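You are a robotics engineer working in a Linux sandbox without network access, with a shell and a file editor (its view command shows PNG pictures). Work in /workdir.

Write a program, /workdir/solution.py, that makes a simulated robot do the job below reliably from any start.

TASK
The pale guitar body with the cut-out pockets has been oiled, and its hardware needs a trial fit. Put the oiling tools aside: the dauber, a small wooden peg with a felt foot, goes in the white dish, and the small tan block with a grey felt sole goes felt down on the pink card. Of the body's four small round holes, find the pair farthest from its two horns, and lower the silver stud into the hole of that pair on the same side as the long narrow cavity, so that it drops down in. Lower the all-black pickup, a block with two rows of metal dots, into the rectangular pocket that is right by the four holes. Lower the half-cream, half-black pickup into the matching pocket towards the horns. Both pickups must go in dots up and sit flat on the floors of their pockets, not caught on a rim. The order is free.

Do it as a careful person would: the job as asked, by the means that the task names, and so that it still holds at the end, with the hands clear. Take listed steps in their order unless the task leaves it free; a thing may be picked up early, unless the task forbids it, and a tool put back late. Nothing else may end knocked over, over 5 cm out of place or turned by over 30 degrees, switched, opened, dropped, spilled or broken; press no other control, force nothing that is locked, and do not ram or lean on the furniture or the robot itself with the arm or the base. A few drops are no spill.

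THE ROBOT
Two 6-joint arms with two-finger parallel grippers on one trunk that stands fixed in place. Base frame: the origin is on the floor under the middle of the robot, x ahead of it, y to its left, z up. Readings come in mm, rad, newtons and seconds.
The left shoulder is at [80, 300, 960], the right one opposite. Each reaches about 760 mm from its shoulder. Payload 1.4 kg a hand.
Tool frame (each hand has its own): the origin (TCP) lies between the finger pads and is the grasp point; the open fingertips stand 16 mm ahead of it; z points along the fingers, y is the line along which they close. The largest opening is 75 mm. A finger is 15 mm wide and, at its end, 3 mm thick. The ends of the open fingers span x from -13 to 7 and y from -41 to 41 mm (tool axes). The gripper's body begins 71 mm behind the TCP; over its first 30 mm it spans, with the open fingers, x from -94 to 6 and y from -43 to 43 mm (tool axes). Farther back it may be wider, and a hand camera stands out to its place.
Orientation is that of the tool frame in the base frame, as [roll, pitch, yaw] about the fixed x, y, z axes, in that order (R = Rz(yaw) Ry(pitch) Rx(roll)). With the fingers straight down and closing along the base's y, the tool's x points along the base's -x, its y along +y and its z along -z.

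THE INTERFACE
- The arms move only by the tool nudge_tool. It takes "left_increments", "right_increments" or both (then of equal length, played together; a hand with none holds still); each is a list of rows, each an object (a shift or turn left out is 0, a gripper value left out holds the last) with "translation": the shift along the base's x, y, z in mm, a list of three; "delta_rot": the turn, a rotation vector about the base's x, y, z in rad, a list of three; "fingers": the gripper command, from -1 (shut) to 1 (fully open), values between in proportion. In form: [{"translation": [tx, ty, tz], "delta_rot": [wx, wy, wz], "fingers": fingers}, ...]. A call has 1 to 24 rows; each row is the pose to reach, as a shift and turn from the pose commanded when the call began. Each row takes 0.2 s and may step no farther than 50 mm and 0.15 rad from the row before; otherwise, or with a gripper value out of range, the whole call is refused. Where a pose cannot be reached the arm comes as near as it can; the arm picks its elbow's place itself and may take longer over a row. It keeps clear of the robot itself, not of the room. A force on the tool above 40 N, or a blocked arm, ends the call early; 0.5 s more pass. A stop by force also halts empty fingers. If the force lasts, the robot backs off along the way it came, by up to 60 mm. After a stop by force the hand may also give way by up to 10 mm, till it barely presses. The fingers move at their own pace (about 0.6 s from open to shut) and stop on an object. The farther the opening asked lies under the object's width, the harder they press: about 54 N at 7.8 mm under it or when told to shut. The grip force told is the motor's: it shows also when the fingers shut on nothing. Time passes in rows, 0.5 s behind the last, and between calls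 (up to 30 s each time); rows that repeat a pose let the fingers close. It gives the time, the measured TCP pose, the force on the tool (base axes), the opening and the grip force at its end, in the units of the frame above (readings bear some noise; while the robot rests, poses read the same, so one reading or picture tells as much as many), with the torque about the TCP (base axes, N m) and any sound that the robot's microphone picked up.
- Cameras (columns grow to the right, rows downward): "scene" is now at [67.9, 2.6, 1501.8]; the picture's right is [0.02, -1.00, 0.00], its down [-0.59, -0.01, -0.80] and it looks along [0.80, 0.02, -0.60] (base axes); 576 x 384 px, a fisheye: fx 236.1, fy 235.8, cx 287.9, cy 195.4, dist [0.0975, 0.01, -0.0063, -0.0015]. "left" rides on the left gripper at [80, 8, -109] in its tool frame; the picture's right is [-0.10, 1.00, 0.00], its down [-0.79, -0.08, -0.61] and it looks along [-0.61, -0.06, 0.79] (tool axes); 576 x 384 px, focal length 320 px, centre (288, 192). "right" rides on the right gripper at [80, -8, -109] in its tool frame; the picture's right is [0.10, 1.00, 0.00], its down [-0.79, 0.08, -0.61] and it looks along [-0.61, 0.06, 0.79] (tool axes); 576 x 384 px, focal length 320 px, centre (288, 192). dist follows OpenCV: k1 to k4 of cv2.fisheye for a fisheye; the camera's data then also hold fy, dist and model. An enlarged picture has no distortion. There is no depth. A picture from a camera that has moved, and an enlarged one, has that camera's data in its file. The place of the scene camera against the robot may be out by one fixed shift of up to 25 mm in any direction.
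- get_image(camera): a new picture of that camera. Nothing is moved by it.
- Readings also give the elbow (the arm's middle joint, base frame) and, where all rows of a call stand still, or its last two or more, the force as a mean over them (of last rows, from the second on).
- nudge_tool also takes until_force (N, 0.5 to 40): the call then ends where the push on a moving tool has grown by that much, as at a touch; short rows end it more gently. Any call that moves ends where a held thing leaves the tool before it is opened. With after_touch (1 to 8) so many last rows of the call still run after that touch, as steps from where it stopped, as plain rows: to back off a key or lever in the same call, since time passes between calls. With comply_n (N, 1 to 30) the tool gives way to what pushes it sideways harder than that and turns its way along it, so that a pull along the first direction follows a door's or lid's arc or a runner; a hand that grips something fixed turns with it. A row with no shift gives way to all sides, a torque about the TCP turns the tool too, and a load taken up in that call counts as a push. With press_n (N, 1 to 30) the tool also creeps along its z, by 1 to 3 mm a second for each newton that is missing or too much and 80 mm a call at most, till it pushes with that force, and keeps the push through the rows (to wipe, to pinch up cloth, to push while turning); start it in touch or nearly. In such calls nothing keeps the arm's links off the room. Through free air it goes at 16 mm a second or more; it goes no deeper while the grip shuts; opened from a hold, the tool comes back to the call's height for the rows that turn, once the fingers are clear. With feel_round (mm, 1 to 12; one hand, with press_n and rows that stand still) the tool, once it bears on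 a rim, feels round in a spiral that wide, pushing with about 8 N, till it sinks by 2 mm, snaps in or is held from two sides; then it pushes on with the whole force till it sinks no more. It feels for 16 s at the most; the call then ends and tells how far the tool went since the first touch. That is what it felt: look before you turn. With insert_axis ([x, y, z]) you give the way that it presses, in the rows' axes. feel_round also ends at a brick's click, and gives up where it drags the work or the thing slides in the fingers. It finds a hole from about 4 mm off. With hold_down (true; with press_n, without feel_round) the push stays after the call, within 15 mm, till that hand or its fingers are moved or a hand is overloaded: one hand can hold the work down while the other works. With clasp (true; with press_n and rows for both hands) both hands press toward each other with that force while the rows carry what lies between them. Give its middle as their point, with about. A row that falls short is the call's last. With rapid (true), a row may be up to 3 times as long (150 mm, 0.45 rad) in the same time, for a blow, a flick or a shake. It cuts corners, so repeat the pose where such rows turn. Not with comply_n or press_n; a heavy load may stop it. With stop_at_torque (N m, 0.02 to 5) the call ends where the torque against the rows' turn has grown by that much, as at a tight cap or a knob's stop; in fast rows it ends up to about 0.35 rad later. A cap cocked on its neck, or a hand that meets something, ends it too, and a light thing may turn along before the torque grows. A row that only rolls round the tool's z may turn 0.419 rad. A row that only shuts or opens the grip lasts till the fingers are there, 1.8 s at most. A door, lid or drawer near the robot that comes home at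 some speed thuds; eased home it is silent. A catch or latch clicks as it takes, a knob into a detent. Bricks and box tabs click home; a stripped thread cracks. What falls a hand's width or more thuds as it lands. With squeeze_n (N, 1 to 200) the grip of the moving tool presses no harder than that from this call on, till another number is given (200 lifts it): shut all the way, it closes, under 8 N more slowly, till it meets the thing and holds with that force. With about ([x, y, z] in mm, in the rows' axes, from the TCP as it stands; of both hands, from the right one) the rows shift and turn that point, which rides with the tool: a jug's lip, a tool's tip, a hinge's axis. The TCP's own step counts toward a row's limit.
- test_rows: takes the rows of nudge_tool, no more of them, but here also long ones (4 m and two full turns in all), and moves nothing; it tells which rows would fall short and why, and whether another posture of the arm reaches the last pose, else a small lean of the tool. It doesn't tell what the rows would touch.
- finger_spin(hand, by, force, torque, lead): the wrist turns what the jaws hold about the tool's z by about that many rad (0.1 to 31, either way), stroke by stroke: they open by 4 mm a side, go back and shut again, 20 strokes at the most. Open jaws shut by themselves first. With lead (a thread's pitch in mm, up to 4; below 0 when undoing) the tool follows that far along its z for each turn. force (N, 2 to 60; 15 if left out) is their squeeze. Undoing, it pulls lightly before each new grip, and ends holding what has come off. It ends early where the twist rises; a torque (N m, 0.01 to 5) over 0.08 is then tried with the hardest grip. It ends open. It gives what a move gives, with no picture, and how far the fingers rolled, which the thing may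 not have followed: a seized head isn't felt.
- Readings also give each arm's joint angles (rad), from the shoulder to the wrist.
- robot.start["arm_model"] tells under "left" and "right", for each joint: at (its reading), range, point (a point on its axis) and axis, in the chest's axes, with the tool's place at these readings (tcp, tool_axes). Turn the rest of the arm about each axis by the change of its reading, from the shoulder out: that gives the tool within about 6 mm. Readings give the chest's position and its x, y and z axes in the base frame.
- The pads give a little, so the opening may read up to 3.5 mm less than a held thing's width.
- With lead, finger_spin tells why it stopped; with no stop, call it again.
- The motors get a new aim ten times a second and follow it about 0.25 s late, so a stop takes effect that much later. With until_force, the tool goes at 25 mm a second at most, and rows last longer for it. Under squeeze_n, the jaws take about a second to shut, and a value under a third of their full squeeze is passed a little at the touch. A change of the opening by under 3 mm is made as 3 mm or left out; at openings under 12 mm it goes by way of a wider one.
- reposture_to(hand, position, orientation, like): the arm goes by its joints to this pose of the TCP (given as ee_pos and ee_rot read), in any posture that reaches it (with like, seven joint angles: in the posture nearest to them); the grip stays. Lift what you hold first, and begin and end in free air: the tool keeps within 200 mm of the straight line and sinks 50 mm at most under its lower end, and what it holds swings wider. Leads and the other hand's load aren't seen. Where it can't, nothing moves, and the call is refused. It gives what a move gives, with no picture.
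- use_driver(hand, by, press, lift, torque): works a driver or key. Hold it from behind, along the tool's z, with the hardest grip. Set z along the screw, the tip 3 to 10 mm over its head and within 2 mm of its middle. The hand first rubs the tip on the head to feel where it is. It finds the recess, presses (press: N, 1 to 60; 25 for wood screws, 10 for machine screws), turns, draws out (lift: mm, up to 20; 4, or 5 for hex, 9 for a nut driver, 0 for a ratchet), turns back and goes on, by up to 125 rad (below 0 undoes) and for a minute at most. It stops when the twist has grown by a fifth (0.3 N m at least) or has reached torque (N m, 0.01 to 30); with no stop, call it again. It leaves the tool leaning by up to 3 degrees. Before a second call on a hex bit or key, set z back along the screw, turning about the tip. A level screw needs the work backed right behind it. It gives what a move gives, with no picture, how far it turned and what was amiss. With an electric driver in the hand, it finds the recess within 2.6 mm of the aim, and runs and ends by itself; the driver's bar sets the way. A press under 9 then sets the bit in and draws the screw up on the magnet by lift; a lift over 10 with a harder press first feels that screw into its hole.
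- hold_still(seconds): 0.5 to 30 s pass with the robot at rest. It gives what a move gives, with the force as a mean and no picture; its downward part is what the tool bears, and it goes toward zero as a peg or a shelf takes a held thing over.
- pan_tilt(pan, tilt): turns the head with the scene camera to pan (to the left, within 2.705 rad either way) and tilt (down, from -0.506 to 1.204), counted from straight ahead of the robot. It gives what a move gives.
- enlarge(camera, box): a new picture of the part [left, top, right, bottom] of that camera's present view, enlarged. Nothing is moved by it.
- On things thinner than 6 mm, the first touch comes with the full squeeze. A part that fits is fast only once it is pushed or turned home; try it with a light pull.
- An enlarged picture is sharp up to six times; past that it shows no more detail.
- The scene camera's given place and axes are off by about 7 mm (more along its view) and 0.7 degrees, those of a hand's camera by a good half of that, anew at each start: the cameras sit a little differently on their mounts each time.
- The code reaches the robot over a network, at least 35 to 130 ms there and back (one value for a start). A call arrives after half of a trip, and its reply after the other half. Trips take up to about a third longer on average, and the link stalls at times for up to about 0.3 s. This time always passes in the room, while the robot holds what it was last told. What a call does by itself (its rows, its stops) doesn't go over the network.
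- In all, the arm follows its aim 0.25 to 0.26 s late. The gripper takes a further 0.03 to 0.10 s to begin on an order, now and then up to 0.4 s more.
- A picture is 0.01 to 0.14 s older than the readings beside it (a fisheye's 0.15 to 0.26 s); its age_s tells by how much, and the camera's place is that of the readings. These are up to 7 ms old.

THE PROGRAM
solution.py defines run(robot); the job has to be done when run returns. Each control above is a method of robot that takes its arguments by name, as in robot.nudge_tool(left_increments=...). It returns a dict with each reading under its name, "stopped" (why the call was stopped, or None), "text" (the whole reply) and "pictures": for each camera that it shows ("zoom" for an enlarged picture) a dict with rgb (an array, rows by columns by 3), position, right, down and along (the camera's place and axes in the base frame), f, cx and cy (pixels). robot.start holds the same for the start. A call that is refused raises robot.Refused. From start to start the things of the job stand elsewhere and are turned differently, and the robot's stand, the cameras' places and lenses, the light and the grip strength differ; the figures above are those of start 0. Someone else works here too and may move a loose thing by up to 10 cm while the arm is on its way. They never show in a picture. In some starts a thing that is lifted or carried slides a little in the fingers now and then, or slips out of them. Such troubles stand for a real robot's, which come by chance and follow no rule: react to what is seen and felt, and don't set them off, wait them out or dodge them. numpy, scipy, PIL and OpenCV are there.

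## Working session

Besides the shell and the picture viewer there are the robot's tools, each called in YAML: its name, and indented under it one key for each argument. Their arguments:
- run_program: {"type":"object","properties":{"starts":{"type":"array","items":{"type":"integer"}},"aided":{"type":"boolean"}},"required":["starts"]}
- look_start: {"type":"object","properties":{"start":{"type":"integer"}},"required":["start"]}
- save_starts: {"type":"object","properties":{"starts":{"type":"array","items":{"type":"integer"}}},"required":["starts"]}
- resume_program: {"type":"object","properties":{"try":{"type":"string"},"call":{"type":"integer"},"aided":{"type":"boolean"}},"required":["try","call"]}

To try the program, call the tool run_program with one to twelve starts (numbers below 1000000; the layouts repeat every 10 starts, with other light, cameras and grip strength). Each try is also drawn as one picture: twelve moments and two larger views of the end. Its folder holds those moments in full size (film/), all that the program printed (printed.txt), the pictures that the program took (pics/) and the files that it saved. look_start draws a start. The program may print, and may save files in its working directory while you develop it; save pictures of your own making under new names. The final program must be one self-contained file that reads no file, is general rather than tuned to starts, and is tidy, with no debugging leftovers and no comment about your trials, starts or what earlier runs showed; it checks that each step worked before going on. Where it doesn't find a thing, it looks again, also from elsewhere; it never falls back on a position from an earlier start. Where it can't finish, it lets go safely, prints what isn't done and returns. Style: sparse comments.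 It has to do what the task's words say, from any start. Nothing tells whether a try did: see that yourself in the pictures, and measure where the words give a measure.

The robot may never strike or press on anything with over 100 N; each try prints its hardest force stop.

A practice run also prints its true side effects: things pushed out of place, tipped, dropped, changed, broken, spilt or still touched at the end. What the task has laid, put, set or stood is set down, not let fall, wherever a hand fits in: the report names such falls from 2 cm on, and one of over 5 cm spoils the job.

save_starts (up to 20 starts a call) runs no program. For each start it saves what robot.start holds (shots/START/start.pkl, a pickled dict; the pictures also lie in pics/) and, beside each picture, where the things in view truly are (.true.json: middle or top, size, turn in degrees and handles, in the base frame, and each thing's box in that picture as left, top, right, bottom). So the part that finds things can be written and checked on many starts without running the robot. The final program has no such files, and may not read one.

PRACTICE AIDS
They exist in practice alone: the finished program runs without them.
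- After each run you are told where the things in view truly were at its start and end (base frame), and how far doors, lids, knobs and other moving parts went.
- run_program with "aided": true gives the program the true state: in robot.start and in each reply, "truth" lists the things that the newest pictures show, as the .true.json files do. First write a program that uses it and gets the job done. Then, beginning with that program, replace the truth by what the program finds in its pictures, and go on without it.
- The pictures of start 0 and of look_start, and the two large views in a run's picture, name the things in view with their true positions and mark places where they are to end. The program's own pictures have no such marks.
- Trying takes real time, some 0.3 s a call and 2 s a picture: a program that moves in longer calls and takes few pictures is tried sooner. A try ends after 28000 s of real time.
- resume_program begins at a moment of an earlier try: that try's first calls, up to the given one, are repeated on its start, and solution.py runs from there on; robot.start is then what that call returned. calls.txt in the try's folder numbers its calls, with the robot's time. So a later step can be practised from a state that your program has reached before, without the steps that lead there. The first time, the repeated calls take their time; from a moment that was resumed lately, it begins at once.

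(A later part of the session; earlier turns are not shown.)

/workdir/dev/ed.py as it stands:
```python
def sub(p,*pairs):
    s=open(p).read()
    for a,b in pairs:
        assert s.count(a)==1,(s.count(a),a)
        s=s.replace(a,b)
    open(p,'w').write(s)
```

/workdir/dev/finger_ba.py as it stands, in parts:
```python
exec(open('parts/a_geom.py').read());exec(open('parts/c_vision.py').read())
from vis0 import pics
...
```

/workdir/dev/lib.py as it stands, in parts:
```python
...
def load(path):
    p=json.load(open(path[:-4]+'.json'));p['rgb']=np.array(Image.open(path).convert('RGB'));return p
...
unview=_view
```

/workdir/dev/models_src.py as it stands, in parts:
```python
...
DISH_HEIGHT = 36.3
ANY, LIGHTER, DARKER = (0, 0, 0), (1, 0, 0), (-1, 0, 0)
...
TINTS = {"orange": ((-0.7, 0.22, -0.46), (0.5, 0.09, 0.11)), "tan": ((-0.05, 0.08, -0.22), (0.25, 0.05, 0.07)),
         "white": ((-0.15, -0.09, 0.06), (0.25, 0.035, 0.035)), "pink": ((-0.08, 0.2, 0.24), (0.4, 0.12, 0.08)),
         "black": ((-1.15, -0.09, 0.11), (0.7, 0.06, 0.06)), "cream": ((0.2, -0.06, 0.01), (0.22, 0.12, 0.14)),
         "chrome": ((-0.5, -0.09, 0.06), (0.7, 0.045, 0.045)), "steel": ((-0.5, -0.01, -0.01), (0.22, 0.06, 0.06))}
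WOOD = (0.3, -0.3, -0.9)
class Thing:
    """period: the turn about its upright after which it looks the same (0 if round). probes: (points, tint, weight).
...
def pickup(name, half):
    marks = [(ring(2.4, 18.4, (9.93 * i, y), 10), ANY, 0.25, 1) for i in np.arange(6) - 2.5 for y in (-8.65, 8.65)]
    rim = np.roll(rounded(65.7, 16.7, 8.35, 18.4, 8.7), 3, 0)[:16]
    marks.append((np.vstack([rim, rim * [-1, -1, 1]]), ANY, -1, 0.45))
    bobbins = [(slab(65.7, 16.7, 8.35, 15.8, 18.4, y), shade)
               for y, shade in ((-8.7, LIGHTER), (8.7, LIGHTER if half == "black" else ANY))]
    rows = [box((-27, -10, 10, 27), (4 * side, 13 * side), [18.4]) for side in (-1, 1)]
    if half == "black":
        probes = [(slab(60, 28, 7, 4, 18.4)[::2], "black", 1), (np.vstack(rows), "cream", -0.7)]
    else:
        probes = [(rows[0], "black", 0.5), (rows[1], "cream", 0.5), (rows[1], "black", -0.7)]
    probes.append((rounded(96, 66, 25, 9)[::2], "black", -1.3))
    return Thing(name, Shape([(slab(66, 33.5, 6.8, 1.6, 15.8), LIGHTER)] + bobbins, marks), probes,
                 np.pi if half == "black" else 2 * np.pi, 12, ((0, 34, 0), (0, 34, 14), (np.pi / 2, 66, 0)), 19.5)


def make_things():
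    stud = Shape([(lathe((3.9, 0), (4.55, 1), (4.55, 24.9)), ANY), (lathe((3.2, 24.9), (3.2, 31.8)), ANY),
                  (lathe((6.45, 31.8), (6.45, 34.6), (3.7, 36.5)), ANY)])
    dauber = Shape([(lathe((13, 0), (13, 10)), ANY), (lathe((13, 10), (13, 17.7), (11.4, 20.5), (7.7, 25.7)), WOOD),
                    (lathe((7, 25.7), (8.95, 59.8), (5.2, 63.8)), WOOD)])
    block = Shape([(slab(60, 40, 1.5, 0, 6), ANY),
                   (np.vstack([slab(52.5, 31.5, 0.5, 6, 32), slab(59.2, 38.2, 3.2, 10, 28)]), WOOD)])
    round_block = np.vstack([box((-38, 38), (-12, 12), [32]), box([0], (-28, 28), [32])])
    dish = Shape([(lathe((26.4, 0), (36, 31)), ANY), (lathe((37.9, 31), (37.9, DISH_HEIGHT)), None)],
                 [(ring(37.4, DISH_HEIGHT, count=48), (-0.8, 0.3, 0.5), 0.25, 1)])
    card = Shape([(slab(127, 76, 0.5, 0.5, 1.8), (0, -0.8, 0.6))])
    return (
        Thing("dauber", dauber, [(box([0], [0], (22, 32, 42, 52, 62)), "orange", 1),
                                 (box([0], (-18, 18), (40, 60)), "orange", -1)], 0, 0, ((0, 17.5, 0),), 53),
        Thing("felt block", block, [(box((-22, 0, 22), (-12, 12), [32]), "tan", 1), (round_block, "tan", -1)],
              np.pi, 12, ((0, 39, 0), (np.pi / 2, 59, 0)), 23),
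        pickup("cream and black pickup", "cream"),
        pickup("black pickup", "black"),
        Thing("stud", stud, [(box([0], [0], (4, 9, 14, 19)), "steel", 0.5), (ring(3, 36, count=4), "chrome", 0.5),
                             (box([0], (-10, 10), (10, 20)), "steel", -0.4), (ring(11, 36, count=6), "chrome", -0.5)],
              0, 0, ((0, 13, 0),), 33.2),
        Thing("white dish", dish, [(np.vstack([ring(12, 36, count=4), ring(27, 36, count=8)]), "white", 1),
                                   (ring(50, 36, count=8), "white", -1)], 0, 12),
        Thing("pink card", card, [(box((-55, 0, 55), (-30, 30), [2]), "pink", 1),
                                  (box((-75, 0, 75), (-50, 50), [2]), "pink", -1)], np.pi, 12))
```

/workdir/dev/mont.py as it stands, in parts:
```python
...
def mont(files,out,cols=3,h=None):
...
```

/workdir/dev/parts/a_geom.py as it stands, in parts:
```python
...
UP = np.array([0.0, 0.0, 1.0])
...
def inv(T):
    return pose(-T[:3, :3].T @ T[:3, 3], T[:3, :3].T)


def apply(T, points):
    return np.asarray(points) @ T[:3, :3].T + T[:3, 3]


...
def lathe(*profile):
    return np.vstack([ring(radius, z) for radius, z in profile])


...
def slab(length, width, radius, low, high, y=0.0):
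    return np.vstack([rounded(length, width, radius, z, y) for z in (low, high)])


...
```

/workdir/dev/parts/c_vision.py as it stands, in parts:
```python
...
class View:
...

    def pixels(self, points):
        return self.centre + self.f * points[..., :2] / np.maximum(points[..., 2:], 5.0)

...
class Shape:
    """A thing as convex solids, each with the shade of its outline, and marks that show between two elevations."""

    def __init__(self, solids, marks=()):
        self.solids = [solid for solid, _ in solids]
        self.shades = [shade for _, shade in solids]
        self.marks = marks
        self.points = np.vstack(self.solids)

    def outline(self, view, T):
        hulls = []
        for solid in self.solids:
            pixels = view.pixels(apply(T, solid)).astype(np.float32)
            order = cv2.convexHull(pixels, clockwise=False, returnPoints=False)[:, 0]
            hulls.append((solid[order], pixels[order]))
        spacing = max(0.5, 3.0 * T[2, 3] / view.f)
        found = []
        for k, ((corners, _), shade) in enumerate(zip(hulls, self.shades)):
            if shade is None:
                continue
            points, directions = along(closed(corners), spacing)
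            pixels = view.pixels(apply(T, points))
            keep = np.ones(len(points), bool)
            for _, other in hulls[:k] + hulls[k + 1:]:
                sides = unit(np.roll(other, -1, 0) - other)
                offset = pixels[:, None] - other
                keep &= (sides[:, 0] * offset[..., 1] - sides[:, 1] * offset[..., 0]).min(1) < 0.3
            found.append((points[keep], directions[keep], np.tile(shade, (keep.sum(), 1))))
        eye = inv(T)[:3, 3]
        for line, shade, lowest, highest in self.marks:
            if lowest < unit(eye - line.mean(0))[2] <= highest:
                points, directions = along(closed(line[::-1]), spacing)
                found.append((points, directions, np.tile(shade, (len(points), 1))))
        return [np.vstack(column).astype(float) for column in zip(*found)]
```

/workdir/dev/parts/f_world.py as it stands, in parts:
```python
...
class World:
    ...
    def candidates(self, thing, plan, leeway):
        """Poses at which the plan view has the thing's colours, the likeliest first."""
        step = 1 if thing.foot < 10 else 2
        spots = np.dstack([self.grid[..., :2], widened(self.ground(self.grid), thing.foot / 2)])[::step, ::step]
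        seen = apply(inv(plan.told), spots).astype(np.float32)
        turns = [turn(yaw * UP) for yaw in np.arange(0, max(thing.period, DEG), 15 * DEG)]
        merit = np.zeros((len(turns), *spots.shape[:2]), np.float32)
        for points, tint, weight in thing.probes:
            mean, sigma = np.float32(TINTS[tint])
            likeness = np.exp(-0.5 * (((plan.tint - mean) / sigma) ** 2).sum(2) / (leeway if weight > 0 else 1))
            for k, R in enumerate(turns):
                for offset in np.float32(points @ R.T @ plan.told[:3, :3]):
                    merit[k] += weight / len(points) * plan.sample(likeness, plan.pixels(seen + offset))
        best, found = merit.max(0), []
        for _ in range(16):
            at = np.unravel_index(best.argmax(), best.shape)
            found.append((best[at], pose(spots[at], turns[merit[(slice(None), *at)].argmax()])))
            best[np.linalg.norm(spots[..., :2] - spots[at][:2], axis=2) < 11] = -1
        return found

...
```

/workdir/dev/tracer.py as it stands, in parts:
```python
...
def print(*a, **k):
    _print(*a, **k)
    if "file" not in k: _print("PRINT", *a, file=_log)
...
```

```bash
cd /workdir/dev; nproc; free -g | head -2; cat tracer.py; ls drops | head -50; cat t36.py; cat t37.py; cat models_src.py | sed -n 1,30p | cut -c1-150; cat mont.py ed.py
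```

```text
2
               total        used        free      shared  buff/cache   available
Mem:               3           0           2           0           1           3


# ======== development trace (not part of the final program)
import functools, pickle as _pk, time as _time, traceback as _tb
np.set_printoptions(precision=1, suppress=True, linewidth=200)
_log = open("trace.txt", "w", buffering=1)
_n = [0]
_rec = []
def _say(*a):
    _log.write(" ".join(map(str, a)) + "\n")
_fit = fit
def fit(views, model, place, prior, reaches, shift=None, start=None):
    r = _fit(views, model, place, prior, reaches, shift, start)
    _last[:] = [views, model, place(r.x), r, place(np.zeros(len(r.x)))]
    if _best[0] is None or r.hits > _best[0][3].hits: _best[0] = list(_last)
    return r
_last = []; _best = [None]
def _shot(tag):
    if _best[0] is None: return ""
    views, model, T, r, T0 = _best[0]
    ims = []
    for v in views[:2]:
        im = v.rgb[..., ::-1].copy()
        for TT, c in ((T0, (255, 128, 0)), (T, (0, 0, 255))):
            e = model(v, TT)
            for u in e.pixels[::1 if TT is T else 3]: cv2.circle(im, (int(u[0] * 16), int(u[1] * 16)), 9, c, -1, cv2.LINE_AA, 4)
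        ims.append(im)
    _n[0] += 1
    if tag != "inspect" or r.share < 0.8: cv2.imwrite("fit_%03d_%s.jpg" % (_n[0], tag), np.hstack(ims), [1, 88])
    d = twist_between(T0, T)
    return "#%d share %.2f hits %d moved(cam) %s %s" % (_n[0], r.share, r.hits, d[:3], d[3:] / DEG)
def _pack(v):
    if isinstance(v, View): return ("view", cv2.imencode(".png", v.rgb)[1].tobytes(), v.f, v.centre, v.told, cv2.imencode(".png", v.hidden)[1].tobytes())
    if isinstance(v, Thing): return ("thing", v.name)
    if isinstance(v, Arm): return ("arm", v.side, {k: _pack(getattr(v, k)) for k in ("told_mount", "mount", "error", "cov", "last_look", "play", "held", "hold", "first_hold", "lens")}, {k: x for k, x in v.state.items() if k != "pictures"})
    if isinstance(v, list): return [_pack(x) for x in v]
    return v
def _snap(name, w, a, k):
    _pk.dump(dict(name=name, guitar=w.guitar, eye_error=w.eye_error, things={t.name: t.T for t in w.things}, args=[_pack(x) for x in a], kw=k), open("snap_%03d.pkl" % (_n[0] + 1), "wb"))
def _wrap(cls, name, after):
    f = getattr(cls, name)
    @functools.wraps(f)
    def g(self, *a, **k):
        if name.startswith(("sight_", "inspect", "survey")): _best[0] = None
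        out = err = None
        if name.startswith("sight_"): _snap(name, self, a, k)
        try:
            out = f(self, *a, **k); return out
        except Exception as e:
            err = e; raise
        finally:
            try: after(self, a, k, out, err)
            except Exception: _say("trace error", _tb.format_exc())
    setattr(cls, name, g)
_W = [None]
def _rel(T):
    T = inv(_W[0].guitar) @ T
    return "%s yaw %.1f lean %.1f" % (T[:3, 3], bearing(T[:, 0]) / DEG, lean_of(T) / DEG)
def _tool(arm, T=None):
    T = inv(_W[0].guitar) @ (arm.tool if T is None else T)
    return "%s head %.1f tilt %.1f roll %.1f" % (T[:3, 3], bearing(T[:, 1]) / DEG - 90, np.arccos(-T[2, 2]) / DEG, np.arcsin(T[2, 1]) / DEG)
_wrap(World, "survey", lambda s, a, k, o, e: (_W.__setitem__(0, s), _say("survey", _shot("survey"), s.guitar[:3, 3] if s.guitar is not None else None, e or "")))
_wrap(World, "inspect", lambda s, a, k, o, e: _say("inspect", a[0].name, _shot("inspect"), _rel(o[0]) if o else e))
_wrap(World, "sight_guitar", lambda s, a, k, o, e: (_say("  guitar", o, _shot("guitar"), "tool", _tool(a[0])), _rec.append((a[0].side, o, a[0].last_look, a[0].corrected(a[0].last_look), _best[0][3].hits if _best[0] else 0)), _pk.dump(_rec, open("looks.pkl", "wb"))))
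_wrap(World, "sight_thing", lambda s, a, k, o, e: _say("  thing", a[1].name, _shot("thing"), _rel(a[1].T), o, e or ""))
_wrap(World, "sight_held", lambda s, a, k, o, e: _say("  held", _shot("held"), _rel(a[0].tool @ a[0].hold), "pad in thing", apply(inv(a[0].hold), PAD), e or ""))
_wrap(World, "sight_swing", lambda s, a, k, o, e: _say("SWING", _rel(a[0].held.T), e or ""))
_wrap(World, "calibrate", lambda s, a, k, o, e: _say("calibrated", a[0].side, twist_between(a[0].told_mount, a[0].mount)[:3], a[0].error[:3], a[0].error[11:14], a[0].error[14:17] / DEG, e or ""))
_wrap(Arm, "send", lambda s, a, k, o, e: _say("    send", s.side[0], len(a[0]), "t", s.state["time_s"], "miss", twist_between(a[0][-1], s.reading)[:3], "gap", s.gap, "F", s.state[s.side + "_contact_force"], "room %.2f" % s.posture(s.reading)[1], _tool(s) if _W[0] else "", s.state["stopped"] or "", [l for l in s.state["text"].split("\n") if "sound" in l or "short" in l or "reach" in l] or ""))
_wrap(Job, "choose", lambda s, a, k, o, e: _say("choose", a[0].name, e or (o[0].arm.side, "%.1f %.1f" % (o[0].cost, _pl(o).cost if _pl(o) else 0), _tool(o[0].arm, o[0].tool), _pl(o) and _tool(o[0].arm, _pl(o).tool), _pl(o) is not None and o[1].args[1] is not None and _rel(o[1].args[1]))))
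def _pl(o): return o[1].args[0] if o[1].func.__name__ == "put" else None
_wrap(Job, "drag", lambda s, a, k, o, e: _say("PRINT DRAG", a[1].round(), e or ""))
for _name in ("take", "put", "put_back", "insert_pickup", "start_stud", "press_home", "set_down"):
    _wrap(Job, _name, lambda s, a, k, o, e, _name=_name: _say(_name, e or "ok"))
_wrap(World, "sight_seated", lambda s, a, k, o, e: _say("seated", a[1].name, _shot("seated"), a[1].T is not None and _rel(a[1].T)))
def _look(s, a, k, o, e):
    arm, goal = a
    if arm.held is None or e: return
    T = arm.tool @ arm.hold; eye = (arm.tool @ arm.mount)[:3, 3]
    r = unit((T[:3, 3] - eye) * [1, 1, 0]); m = twist_between(goal, T)
    _say("LOOK", arm.held.name[:6], "along %.2f across %.2f over %.2f" % (m[:3] @ r, m[:3] @ np.cross(UP, r), m[2]), "rot", m[3:] / DEG, "elev %.0f" % (np.arcsin(unit(eye - T[:3, 3])[2]) / DEG), "slide", twist_between(pose(PAD), arm.hold @ inv(arm.first_hold) @ pose(PAD)) / [1, 1, 1, DEG, DEG, DEG])
_wrap(Job, "look", _look)
_wrap(Arm, "press", lambda s, a, k, o, e: _say("PRESS", np.round(a[:2], 1), "F", s.state[s.side + "_contact_force"], s.state["stopped"] or "", e or ""))
_wrap(Job, "hover", lambda s, a, k, o, e: _say("HOVER", o, e or ""))
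def _truth(s, a, k, o, e):
    r = s.robot.get_image(camera=a[0].side) if "truth" in s.robot.start else {}
    t = r.get("truth")
    if t:
        if isinstance(t, dict): t = sum((v if isinstance(v, list) else [v] for v in t.values()), [])
        _say("TRUE", [(x["name"], x.get("centre") or x.get("top"), x.get("tilt")) for x in t if x["name"] in ("bridge stud", "lower tailpiece hole")])
_wrap(Job, "sunk", _truth)
_print = print
def print(*a, **k):
    _print(*a, **k)
    if "file" not in k: _print("PRINT", *a, file=_log)
_run = run
def run(robot):
    try: _run(robot)
    except Exception: _say(_tb.format_exc()); _print("CRASH", _tb.format_exc(-2)[-400:])
start200_drop_0.pkl
start200_drop_1.pkl
start200_drop_3.pkl
start200_drop_4.pkl
start201_drop_0.pkl
start201_drop_1.pkl
start201_drop_2.pkl
start201_drop_3.pkl
start201_drop_4.pkl
start202_drop_0.pkl
start202_drop_1.pkl
start202_drop_3.pkl
start202_drop_4.pkl
start203_drop_0.pkl
start203_drop_1.pkl
start203_drop_2.pkl
start203_drop_4.pkl
start205_drop_0.pkl
start205_drop_1.pkl
start205_drop_3.pkl
start205_drop_4.pkl
start206_drop_0.pkl
start206_drop_1.pkl
start206_drop_2.pkl
start206_drop_3.pkl
start206_drop_4.pkl
start207_drop_0.pkl
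start207_drop_2.pkl
start207_drop_3.pkl
start208_drop_0.pkl
start208_drop_1.pkl
start208_drop_3.pkl
start208_drop_4.pkl
from lib import *
D=[(f,pickle.load(open(f,'rb'))) for f in sorted(glob.glob('/workdir/runs/05[56]*/drop_*.pkl'))]
ims=[]
for f,d in D:
    if d['true'] and d['true']['tilt']>5:
        v=unview(d['close']);i=cv2.resize(v.rgb[128:448,128:448,::-1],(300,300));cv2.putText(i,f[-19:-4]+' %d'%d['true']['tilt'],(2,12),0,.45,(255,0,0));ims.append(i)
mont(ims,'v.png',5);print(v.rgb.shape,v.f)
from t33 import *
def drops():
    out=[]
    for run in sorted(glob.glob('/workdir/runs/05[56]*')):
        fs=sorted(glob.glob(run+'/drop_*.pkl'))
        if not fs: continue
        w0,s,_=first(run.split('/')[-1]);before=w0.plan
        T0={t.name:true_pose(w0,s,t) for t in w0.things}
        for f in fs:
            d=pickle.load(open(f,'rb'));p=unview(d['plan']);p.measure_tints(np.s_[140:420:4,140:-140:4])
            d['before']=np.float16(before.tint);d['tint']=np.float16(p.tint);before=p;d['f']=f[-19:-4]
            d['off']=d['guitar'][:2,3]-TRUTH[s]['guitar body']['centre'][:2]
            pickle.dump(d,open('drops/%s.pkl'%d['f'].replace('/','_'),'wb'))
os.makedirs('drops',exist_ok=True);drops()


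# ---------------------------------------------------------------- the things of the job, each in its own frame

BENCH, TOP, FLOOR = 900.0, 942.0, 924.0  # heights of the bench, the guitar's top and its pickup pockets' floors
DISH_HEIGHT = 36.3
ANY, LIGHTER, DARKER = (0, 0, 0), (1, 0, 0), (-1, 0, 0)

# Edge of the guitar's top face in tenths of a millimetre; the horns point along -y, the long cavity lies at -x.
CONTOUR = np.array([pair.split(",") for pair in """
@OUTLINE@
""".split()], float) / 10
HOLES = np.array([[-47.0, 85.6], [34.4, 87.3], [-42.6, 41.5], [31.1, 49.3]])
HOLE_RADIUS = 4.9

# Seen edges of one finger in the tool's frame, with y counted outward from its pad.
FINGER = np.array([[5.99, 25.02, -53.7], [5.78, 7.59, -11.8], [5.62, 2.79, 15.63], [5.27, 0, 15.07], [-5.99, 0, 15.0],
                   [-26.58, 0.24, -9.74]])


def guitar_edges(step):
    rims = [closed(ring(HOLE_RADIUS, 0, hole)[::-1]) for hole in HOLES]
    lines = [along(closed(np.c_[CONTOUR, np.zeros(len(CONTOUR))]), step)] + [along(rim, step / 2) for rim in rims]
    points, directions = (np.vstack(column) for column in zip(*lines))
    return points, -directions, np.tile(DARKER, (len(points), 1)).astype(float)


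GUITAR_EDGES = guitar_edges(3.0)
BRIDGE_POCKET = pose((-5.4, 1.3, FLOOR - TOP), 0.5 * DEG * UP)
NECK_POCKET = pose((-4.2, -97.2, FLOOR - TOP), 0.4 * DEG * UP)
import sys,cv2,numpy as np
def mont(files,out,cols=3,h=None):
    ims=[cv2.imread(f) if isinstance(f,str) else f for f in files]
    if h: ims=[cv2.resize(i,None,fx=h/i.shape[0],fy=h/i.shape[0],interpolation=cv2.INTER_AREA) for i in ims]
    H=max(i.shape[0] for i in ims);W=max(i.shape[1] for i in ims)
    rows=(len(ims)+cols-1)//cols
    M=np.zeros((rows*H,min(cols,len(ims))*W,3),np.uint8)
    for k,i in enumerate(ims):
        M[k//cols*H:k//cols*H+i.shape[0],k%cols*W:k%cols*W+i.shape[1]]=i
        if isinstance(files[k],str): cv2.putText(M,files[k].split('/')[-1][:-4],(k%cols*W+4,k//cols*H+14),0,0.45,(0,255,255),1)
    cv2.imwrite(out,M)
if __name__=='__main__':
    mont(sys.argv[3:],sys.argv[1],int(sys.argv[2]))
def sub(p,*pairs):
    s=open(p).read()
    for a,b in pairs:
        assert s.count(a)==1,(s.count(a),a)
        s=s.replace(a,b)
    open(p,'w').write(s)
```

```bash
cd /workdir/dev; cat > t38.py <<'E'
from lib import *
D=[(f,pickle.load(open(f,'rb'))) for f in sorted(glob.glob('drops/*.pkl'))]
ims=[]
for k,(f,d) in enumerate(D):
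    t=d['true']
    print(k,f[11:-4],d['name'][:6],t and (t['centre'],round(t['tilt']),round(t['yaw'])),d['tool'][:3,3].round())
    v=unview(d['close']);s=v.rgb.shape[0];i=cv2.resize(v.rgb[s//5:s-s//5,s//5:s-s//5,::-1],(220,220),interpolation=cv2.INTER_AREA);cv2.putText(i,'%d %s %s'%(k,d['name'][:6],t and round(t['tilt'])),(2,12),0,.45,(255,0,0));ims.append(i)
mont(ims,'v.png',7);print(v.rgb.shape,v.f, t)
E
python3 t38.py
```

```text
0 200_drop_0 dauber ([615.0, -166.0, 943.0], 0, -90) [ 639. -222. 1033.]
1 200_drop_1 felt b ([530.0, 379.0, 916.0], 0, -105) [ 507.  421. 1006.]
2 200_drop_3 black  ([552.0, 208.0, 917.0], 90, -158) [ 550.  184. 1000.]
3 200_drop_4 stud ([598.0, -123.0, 960.0], 0, -81) [ 591.  -65. 1050.]
4 201_drop_0 dauber ([596.0, -255.0, 912.0], 96, -34) [ 527. -370. 1035.]
5 201_drop_1 felt b ([476.0, 304.0, 920.0], 90, -58) [ 493.  362. 1004.]
6 201_drop_2 cream  ([485.0, -249.0, 910.0], 0, -90) [ 525. -218. 1001.]
7 201_drop_3 black  ([520.0, 176.0, 917.0], 90, 8) [ 486.  114. 1001.]
8 201_drop_4 stud ([559.0, -53.0, 930.0], 86, 144) [ 527.  -34. 1013.]
9 202_drop_0 dauber ([560.0, -184.0, 943.0], 0, -90) [ 587. -249. 1028.]
10 202_drop_1 felt b ([559.0, 303.0, 916.0], 0, -72) [ 581.  370. 1007.]
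11 202_drop_3 black  ([539.0, 191.0, 910.0], 0, -66) [ 564.  120. 1000.]
12 202_drop_4 stud ([517.0, -55.0, 914.0], 86, 85) [ 544.   -0. 1053.]
13 203_drop_0 dauber ([644.0, -236.0, 912.0], 96, -177) [ 622. -225. 1026.]
14 203_drop_1 felt b ([555.0, 294.0, 916.0], 180, 103) [ 537.  280. 1005.]
15 203_drop_2 cream  ([512.0, -220.0, 910.0], 0, -91) [ 530. -178.  998.]
16 203_drop_4 stud ([596.0, -185.0, 918.0], 0, -88) [ 594. -105. 1008.]
17 205_drop_0 dauber ([572.0, -186.0, 943.0], 0, -92) [ 585. -257. 1034.]
18 205_drop_1 felt b ([521.0, 241.0, 916.0], 0, -60) [ 515.  261. 1005.]
19 205_drop_3 black  ([482.0, 226.0, 910.0], 180, 28) [474. 156. 999.]
20 205_drop_4 stud ([553.0, -213.0, 929.0], 0, -86) [ 554. -171. 1050.]
21 206_drop_0 dauber ([630.0, -296.0, 932.0], 0, -109) [ 631. -381. 1034.]
22 206_drop_1 felt b ([603.0, 164.0, 916.0], 0, -90) [ 628.  212. 1002.]
23 206_drop_2 cream  ([579.0, -246.0, 952.0], 0, -89) [ 615. -222. 1023.]
24 206_drop_3 black  ([650.0, 221.0, 910.0], 0, -3) [667. 130. 991.]
25 206_drop_4 stud ([646.0, -238.0, 947.0], 83, -90) [ 605. -201. 1036.]
26 207_drop_0 dauber ([589.0, -152.0, 939.0], 60, -55) [ 548. -247. 1031.]
27 207_drop_2 cream  ([552.0, -313.0, 910.0], 0, -75) [ 553. -172. 1033.]
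28 207_drop_3 black  ([521.0, 215.0, 910.0], 180, -113) [ 515.  114. 1003.]
29 208_drop_0 dauber ([564.0, -116.0, 943.0], 0, -90) [ 602. -170. 1032.]
30 208_drop_1 felt b ([549.0, 299.0, 927.0], 154, 39) [ 491.  278. 1003.]
31 208_drop_3 black  ([544.0, 382.0, 917.0], 90, 125) [ 596.  301. 1006.]
32 208_drop_4 stud ([538.0, -8.0, 923.0], 48, -103) [ 534.   74. 1053.]
(576, 576, 3) 1755.7 {'name': 'bridge stud', 'centre': [538.0, -8.0, 923.0], 'size': [13.0, 13.0, 36.0], 'yaw': -103.0, 'tilt': 48, 'foot_top_z': [905.0, 941.0]}
```

View /workdir/dev/v.png

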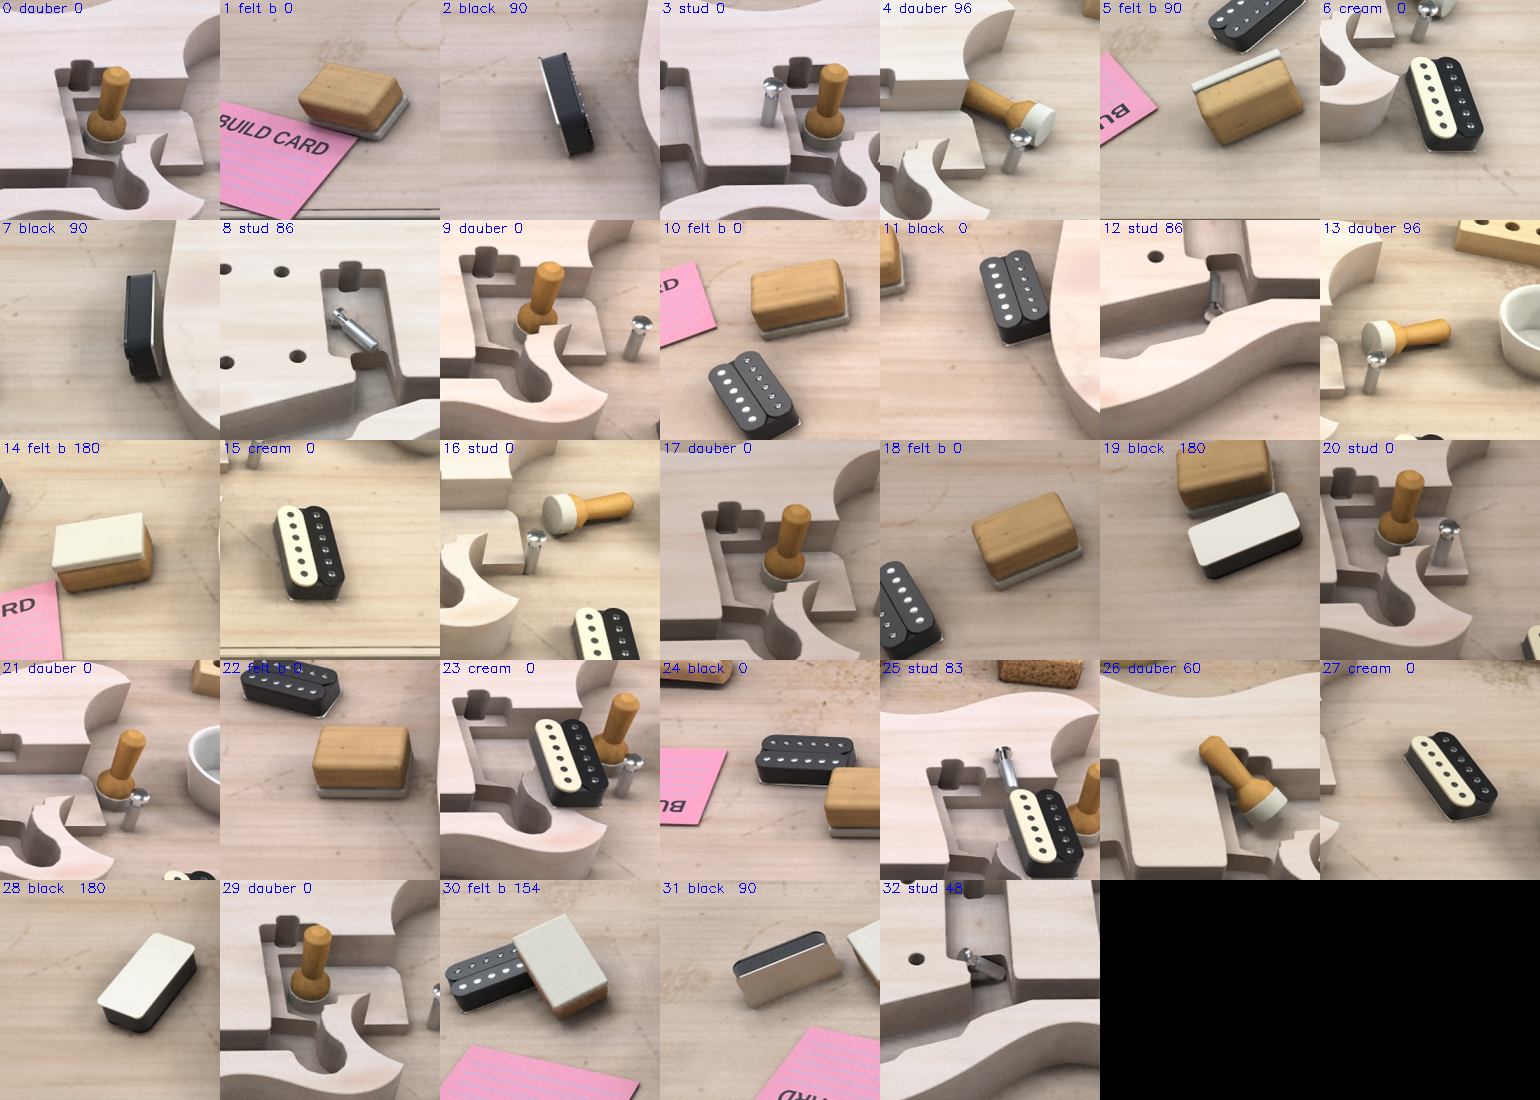

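```bash
cd /workdir/dev; sed -n '/^# Tints/,$p' models_src.py | head -20; cat mkmodels.py; cat > t39.py <<'E'
from lib import *
D=[(f,pickle.load(open(f,'rb'))) for f in sorted(glob.glob('drops/*.pkl'))]
ims=[]
for k in (2,7,19,28,31,14,5,30):
    f,d=D[k]
    v=unview(d['close']);s=v.rgb.shape[0];i=cv2.resize(v.rgb[168:408,168:408,::-1],(384,384),interpolation=cv2.INTER_CUBIC);ims.append(i)
mont(ims,'v.png',4)
print([ (k,d['true']['size']) for k,(f,d) in enumerate(D) if k in (0,1,2,3,6)])
E
python3 t39.py
```

```text
# Tints against the bench's colour (logarithms of green, red over green, blue over green) and their spreads.
TINTS = {"orange": ((-0.7, 0.22, -0.46), (0.5, 0.09, 0.11)), "tan": ((-0.05, 0.08, -0.22), (0.25, 0.05, 0.07)),
         "white": ((-0.15, -0.09, 0.06), (0.25, 0.035, 0.035)), "pink": ((-0.08, 0.2, 0.24), (0.4, 0.12, 0.08)),
         "black": ((-1.15, -0.09, 0.11), (0.7, 0.06, 0.06)), "cream": ((0.2, -0.06, 0.01), (0.22, 0.12, 0.14)),
         "chrome": ((-0.5, -0.09, 0.06), (0.7, 0.045, 0.045)), "steel": ((-0.5, -0.01, -0.01), (0.22, 0.06, 0.06))}
WOOD = (0.3, -0.3, -0.9)


class Thing:
    """period: the turn about its upright after which it looks the same (0 if round). probes: (points, tint, weight).

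    grips: (heading in its own frame, width, distance short of its middle), taken at grip_height.
    """

    def __init__(self, name, shape, probes, period, foot, grips=(), grip_height=0.0):
        self.name, self.shape, self.probes, self.period, self.foot = name, shape, probes, period, foot
        self.grips, self.grip_height = grips, grip_height
        self.T = None


src=open('/workdir/dev/models_src.py').read()
open('/workdir/dev/parts/d_models.py','w').write(src.replace('@OUTLINE@',open('/workdir/dev/outline2.txt').read().strip()))
[(0, [28.0, 27.0, 64.0]), (1, [60.0, 40.0, 32.0]), (2, [34.0, 67.0, 20.0]), (3, [13.0, 13.0, 36.0]), (6, [34.0, 67.0, 20.0])]
```

View /workdir/dev/v.png

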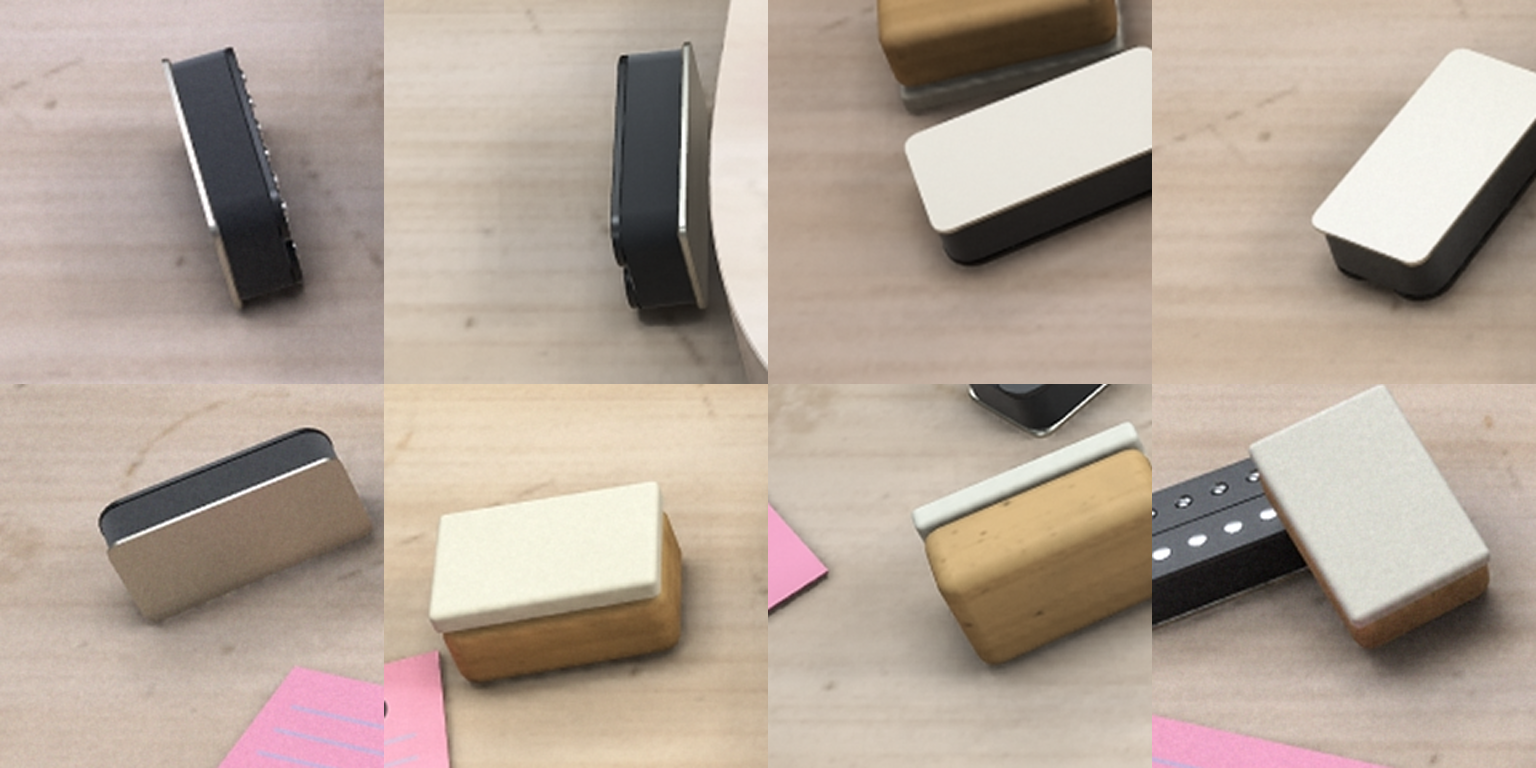

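```bash
cd /workdir/dev; python3 - <<'E'
from ed import sub
sub('parts/c_vision.py',
('''    def pixels(self, points):
        return self.centre''','''    def likeness(self, tint, leeway=1):
        mean, sigma = np.float32(tint)
        return np.exp(-0.5 * (((self.tint - mean) / sigma) ** 2).sum(2) / leeway)

    def pixels(self, points):
        return self.centre'''),
('''    """A thing as convex solids, each with the shade of its outline, and marks that show between two elevations."""

    def __init__(self, solids, marks=()):
        self.solids = [solid for solid, _ in solids]
        self.shades = [shade for _, shade in solids]
        self.marks = marks
        self.points = np.vstack(self.solids)

    def outline(self, view, T):
        hulls = []
        for solid in self.solids:
''','''    """A thing as a stack of convex solids, each with the shade of its outline and its tint.

    Marks show between two elevations; the sole's solids show from below only.
    """

    def __init__(self, solids, marks=(), sole=()):
        self.solids, self.marks, self.sole = list(solids), marks, list(sole)
        self.tints = list(dict.fromkeys(tint for _, _, tint in self.solids + self.sole))
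        self.points = np.vstack([solid for solid, _, _ in solids])
        self.middle = self.points[:, 2].max() / 2 * UP

    def stencil(self, view, T, corner, size):
        """A square of the picture with the thing drawn in it, a channel to each of its tints."""
        eye, stencil = inv(T)[:3, 3], np.zeros((size, size, len(self.tints)), np.float32)
        for solid, _, tint in sorted(self.solids + self.sole * int(eye[2] < 0),
                                     key=lambda part: -np.linalg.norm(part[0].mean(0) - eye)):
            corners = (view.pixels(apply(T, solid)) - corner).round().astype(np.int32)
            cv2.fillConvexPoly(stencil, cv2.convexHull(corners), [float(tint == one) for one in self.tints])
        return stencil

    def outline(self, view, T):
        eye, hulls = inv(T)[:3, 3], []
        solids, shades, _ = zip(*self.solids, *self.sole * int(eye[2] < 0))
        for solid in solids:
'''),
('zip(hulls, self.shades)','zip(hulls, shades)'),
('''        eye = inv(T)[:3, 3]
        for line''','''        for line'''))
sub('models_src.py',
('''(0.22, 0.06, 0.06))}''','''(0.22, 0.06, 0.06)),
         "wood": ((-0.3, 0.17, -0.38), (0.5, 0.12, 0.16)), "grey": ((-0.1, -0.09, 0.04), (0.45, 0.04, 0.05))}'''),
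('''    bobbins = [(slab(65.7, 16.7, 8.35, 15.8, 18.4, y), shade)
               for y, shade in ((-8.7, LIGHTER), (8.7, LIGHTER if half == "black" else ANY))]
''','''    solids = [(slab(66, 33.5, 6.8, 1.6, 15.8), LIGHTER, "black")]
    solids += [(slab(65.7, 16.7, 8.35, 15.8, 18.4, y), LIGHTER if tint == "black" else ANY, tint)
               for y, tint in ((-8.7, "black"), (8.7, half))]
'''),
('''    return Thing(name, Shape([(slab(66, 33.5, 6.8, 1.6, 15.8), LIGHTER)] + bobbins, marks), probes,
''','''    return Thing(name, Shape(solids, marks, [(slab(66.5, 34, 3, 0, 1.6), ANY, "grey")]), probes,
'''),
('''    stud = Shape([(lathe((3.9, 0), (4.55, 1), (4.55, 24.9)), ANY), (lathe((3.2, 24.9), (3.2, 31.8)), ANY),
                  (lathe((6.45, 31.8), (6.45, 34.6), (3.7, 36.5)), ANY)])
    dauber = Shape([(lathe((13, 0), (13, 10)), ANY), (lathe((13, 10), (13, 17.7), (11.4, 20.5), (7.7, 25.7)), WOOD),
                    (lathe((7, 25.7), (8.95, 59.8), (5.2, 63.8)), WOOD)])
    block = Shape([(slab(60, 40, 1.5, 0, 6), ANY),
                   (np.vstack([slab(52.5, 31.5, 0.5, 6, 32), slab(59.2, 38.2, 3.2, 10, 28)]), WOOD)])
''','''    stud = Shape([(lathe((3.9, 0), (4.55, 1), (4.55, 24.9)), ANY, "chrome"),
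                  (lathe((3.2, 24.9), (3.2, 31.8)), ANY, "chrome"),
                  (lathe((6.45, 31.8), (6.45, 34.6), (3.7, 36.5)), ANY, "chrome")])
    dauber = Shape([(lathe((13, 10), (13, 17.7), (11.4, 20.5), (7.7, 25.7)), WOOD, "wood"),
                    (lathe((7, 25.7), (8.95, 59.8), (5.2, 63.8)), WOOD, "wood"), (lathe((13, 0), (13, 10)), ANY, "grey")])
    block = Shape([(np.vstack([slab(52.5, 31.5, 0.5, 6, 32), slab(59.2, 38.2, 3.2, 10, 28)]), WOOD, "wood"),
                   (slab(60, 40, 1.5, 0, 6), ANY, "grey")])
'''),
('''    dish = Shape([(lathe((26.4, 0), (36, 31)), ANY), (lathe((37.9, 31), (37.9, DISH_HEIGHT)), None)],
''','''    dish = Shape([(lathe((26.4, 0), (36, 31)), ANY, "white"), (lathe((37.9, 31), (37.9, DISH_HEIGHT)), None, "white")],
'''),
('(0, -0.8, 0.6))])','(0, -0.8, 0.6), "pink")])'))
sub('parts/f_world.py',
('''            mean, sigma = np.float32(TINTS[tint])
            likeness = np.exp(-0.5 * (((plan.tint - mean) / sigma) ** 2).sum(2) / (leeway if weight > 0 else 1))
''','''            likeness = plan.likeness(TINTS[tint], leeway if weight > 0 else 1)
'''))
E
python3 mkmodels.py; grep -n "\.solids\|\.shades" parts/*.py tracer.py; cat t33.py | head -30
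```

```text
parts/c_vision.py:67:        self.view, self.points, self.shades, self.pixels = view, points[keep], shades[keep], pixels[keep]
parts/c_vision.py:81:        expected = np.einsum("n...c,nc->n...", change, self.shades)
parts/c_vision.py:82:        free = ~self.shades.any(1)
parts/c_vision.py:180:        self.solids, self.marks, self.sole = list(solids), marks, list(sole)
parts/c_vision.py:181:        self.tints = list(dict.fromkeys(tint for _, _, tint in self.solids + self.sole))
parts/c_vision.py:188:        for solid, _, tint in sorted(self.solids + self.sole * int(eye[2] < 0),
parts/c_vision.py:196:        solids, shades, _ = zip(*self.solids, *self.sole * int(eye[2] < 0))
from lib import *
import types,multiprocessing as mp
cv2.setNumThreads(1)
def first(run):
    s=int(run.split('start')[1])%10
    Z=sorted(glob.glob(f'/workdir/runs/{run}/pics/*_zoom.png'))[:4]
    w=World(None);tiles=[View(load(f)) for f in Z]
    w.take_tiles=lambda:tiles
    w.survey()
    return w,s,tiles
N={"dauber":"felt oil dauber","felt block":"felt waxing block","cream and black pickup":"cream striped pickup","black pickup":"black pickup","stud":"bridge stud","white dish":"white oil dish","pink card":"build card"}
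def true_pose(w,s,th):
    t=TRUTH[s][N[th.name]];off=w.guitar[:2,3]-TRUTH[s]['guitar body']['centre'][:2]
    yaw=t['yaw']+(90 if 'pickup' in th.name else 0)
    return pose(np.r_[t['centre'][:2]+off,t['foot_top_z'][0]],yaw*DEG*UP)
def one(run):
    try: w,s,tiles=first(run)
    except Exception as e: return None
    p=w.plan;out={}
    for th in w.things:
        T=true_pose(w,s,th)
        for pts,tint,wt in th.probes:
            if wt>0:
                px=p.pixels(apply(inv(p.told)@T,pts))[None]
                out[th.name[:5]+tint]=(np.median(p.sample(p.tint,px)[0],0),np.median(p.sample(p.rgb,px)[0],0))
    b=p.rgb[140:420:4,140:-140:4][p.hidden[140:420:4,140:-140:4]==0]
    return run,np.median(b,0),out,b[::5]
if __name__=='__main__':
    runs={}
    for d in sorted(os.listdir('/workdir/runs')):
```

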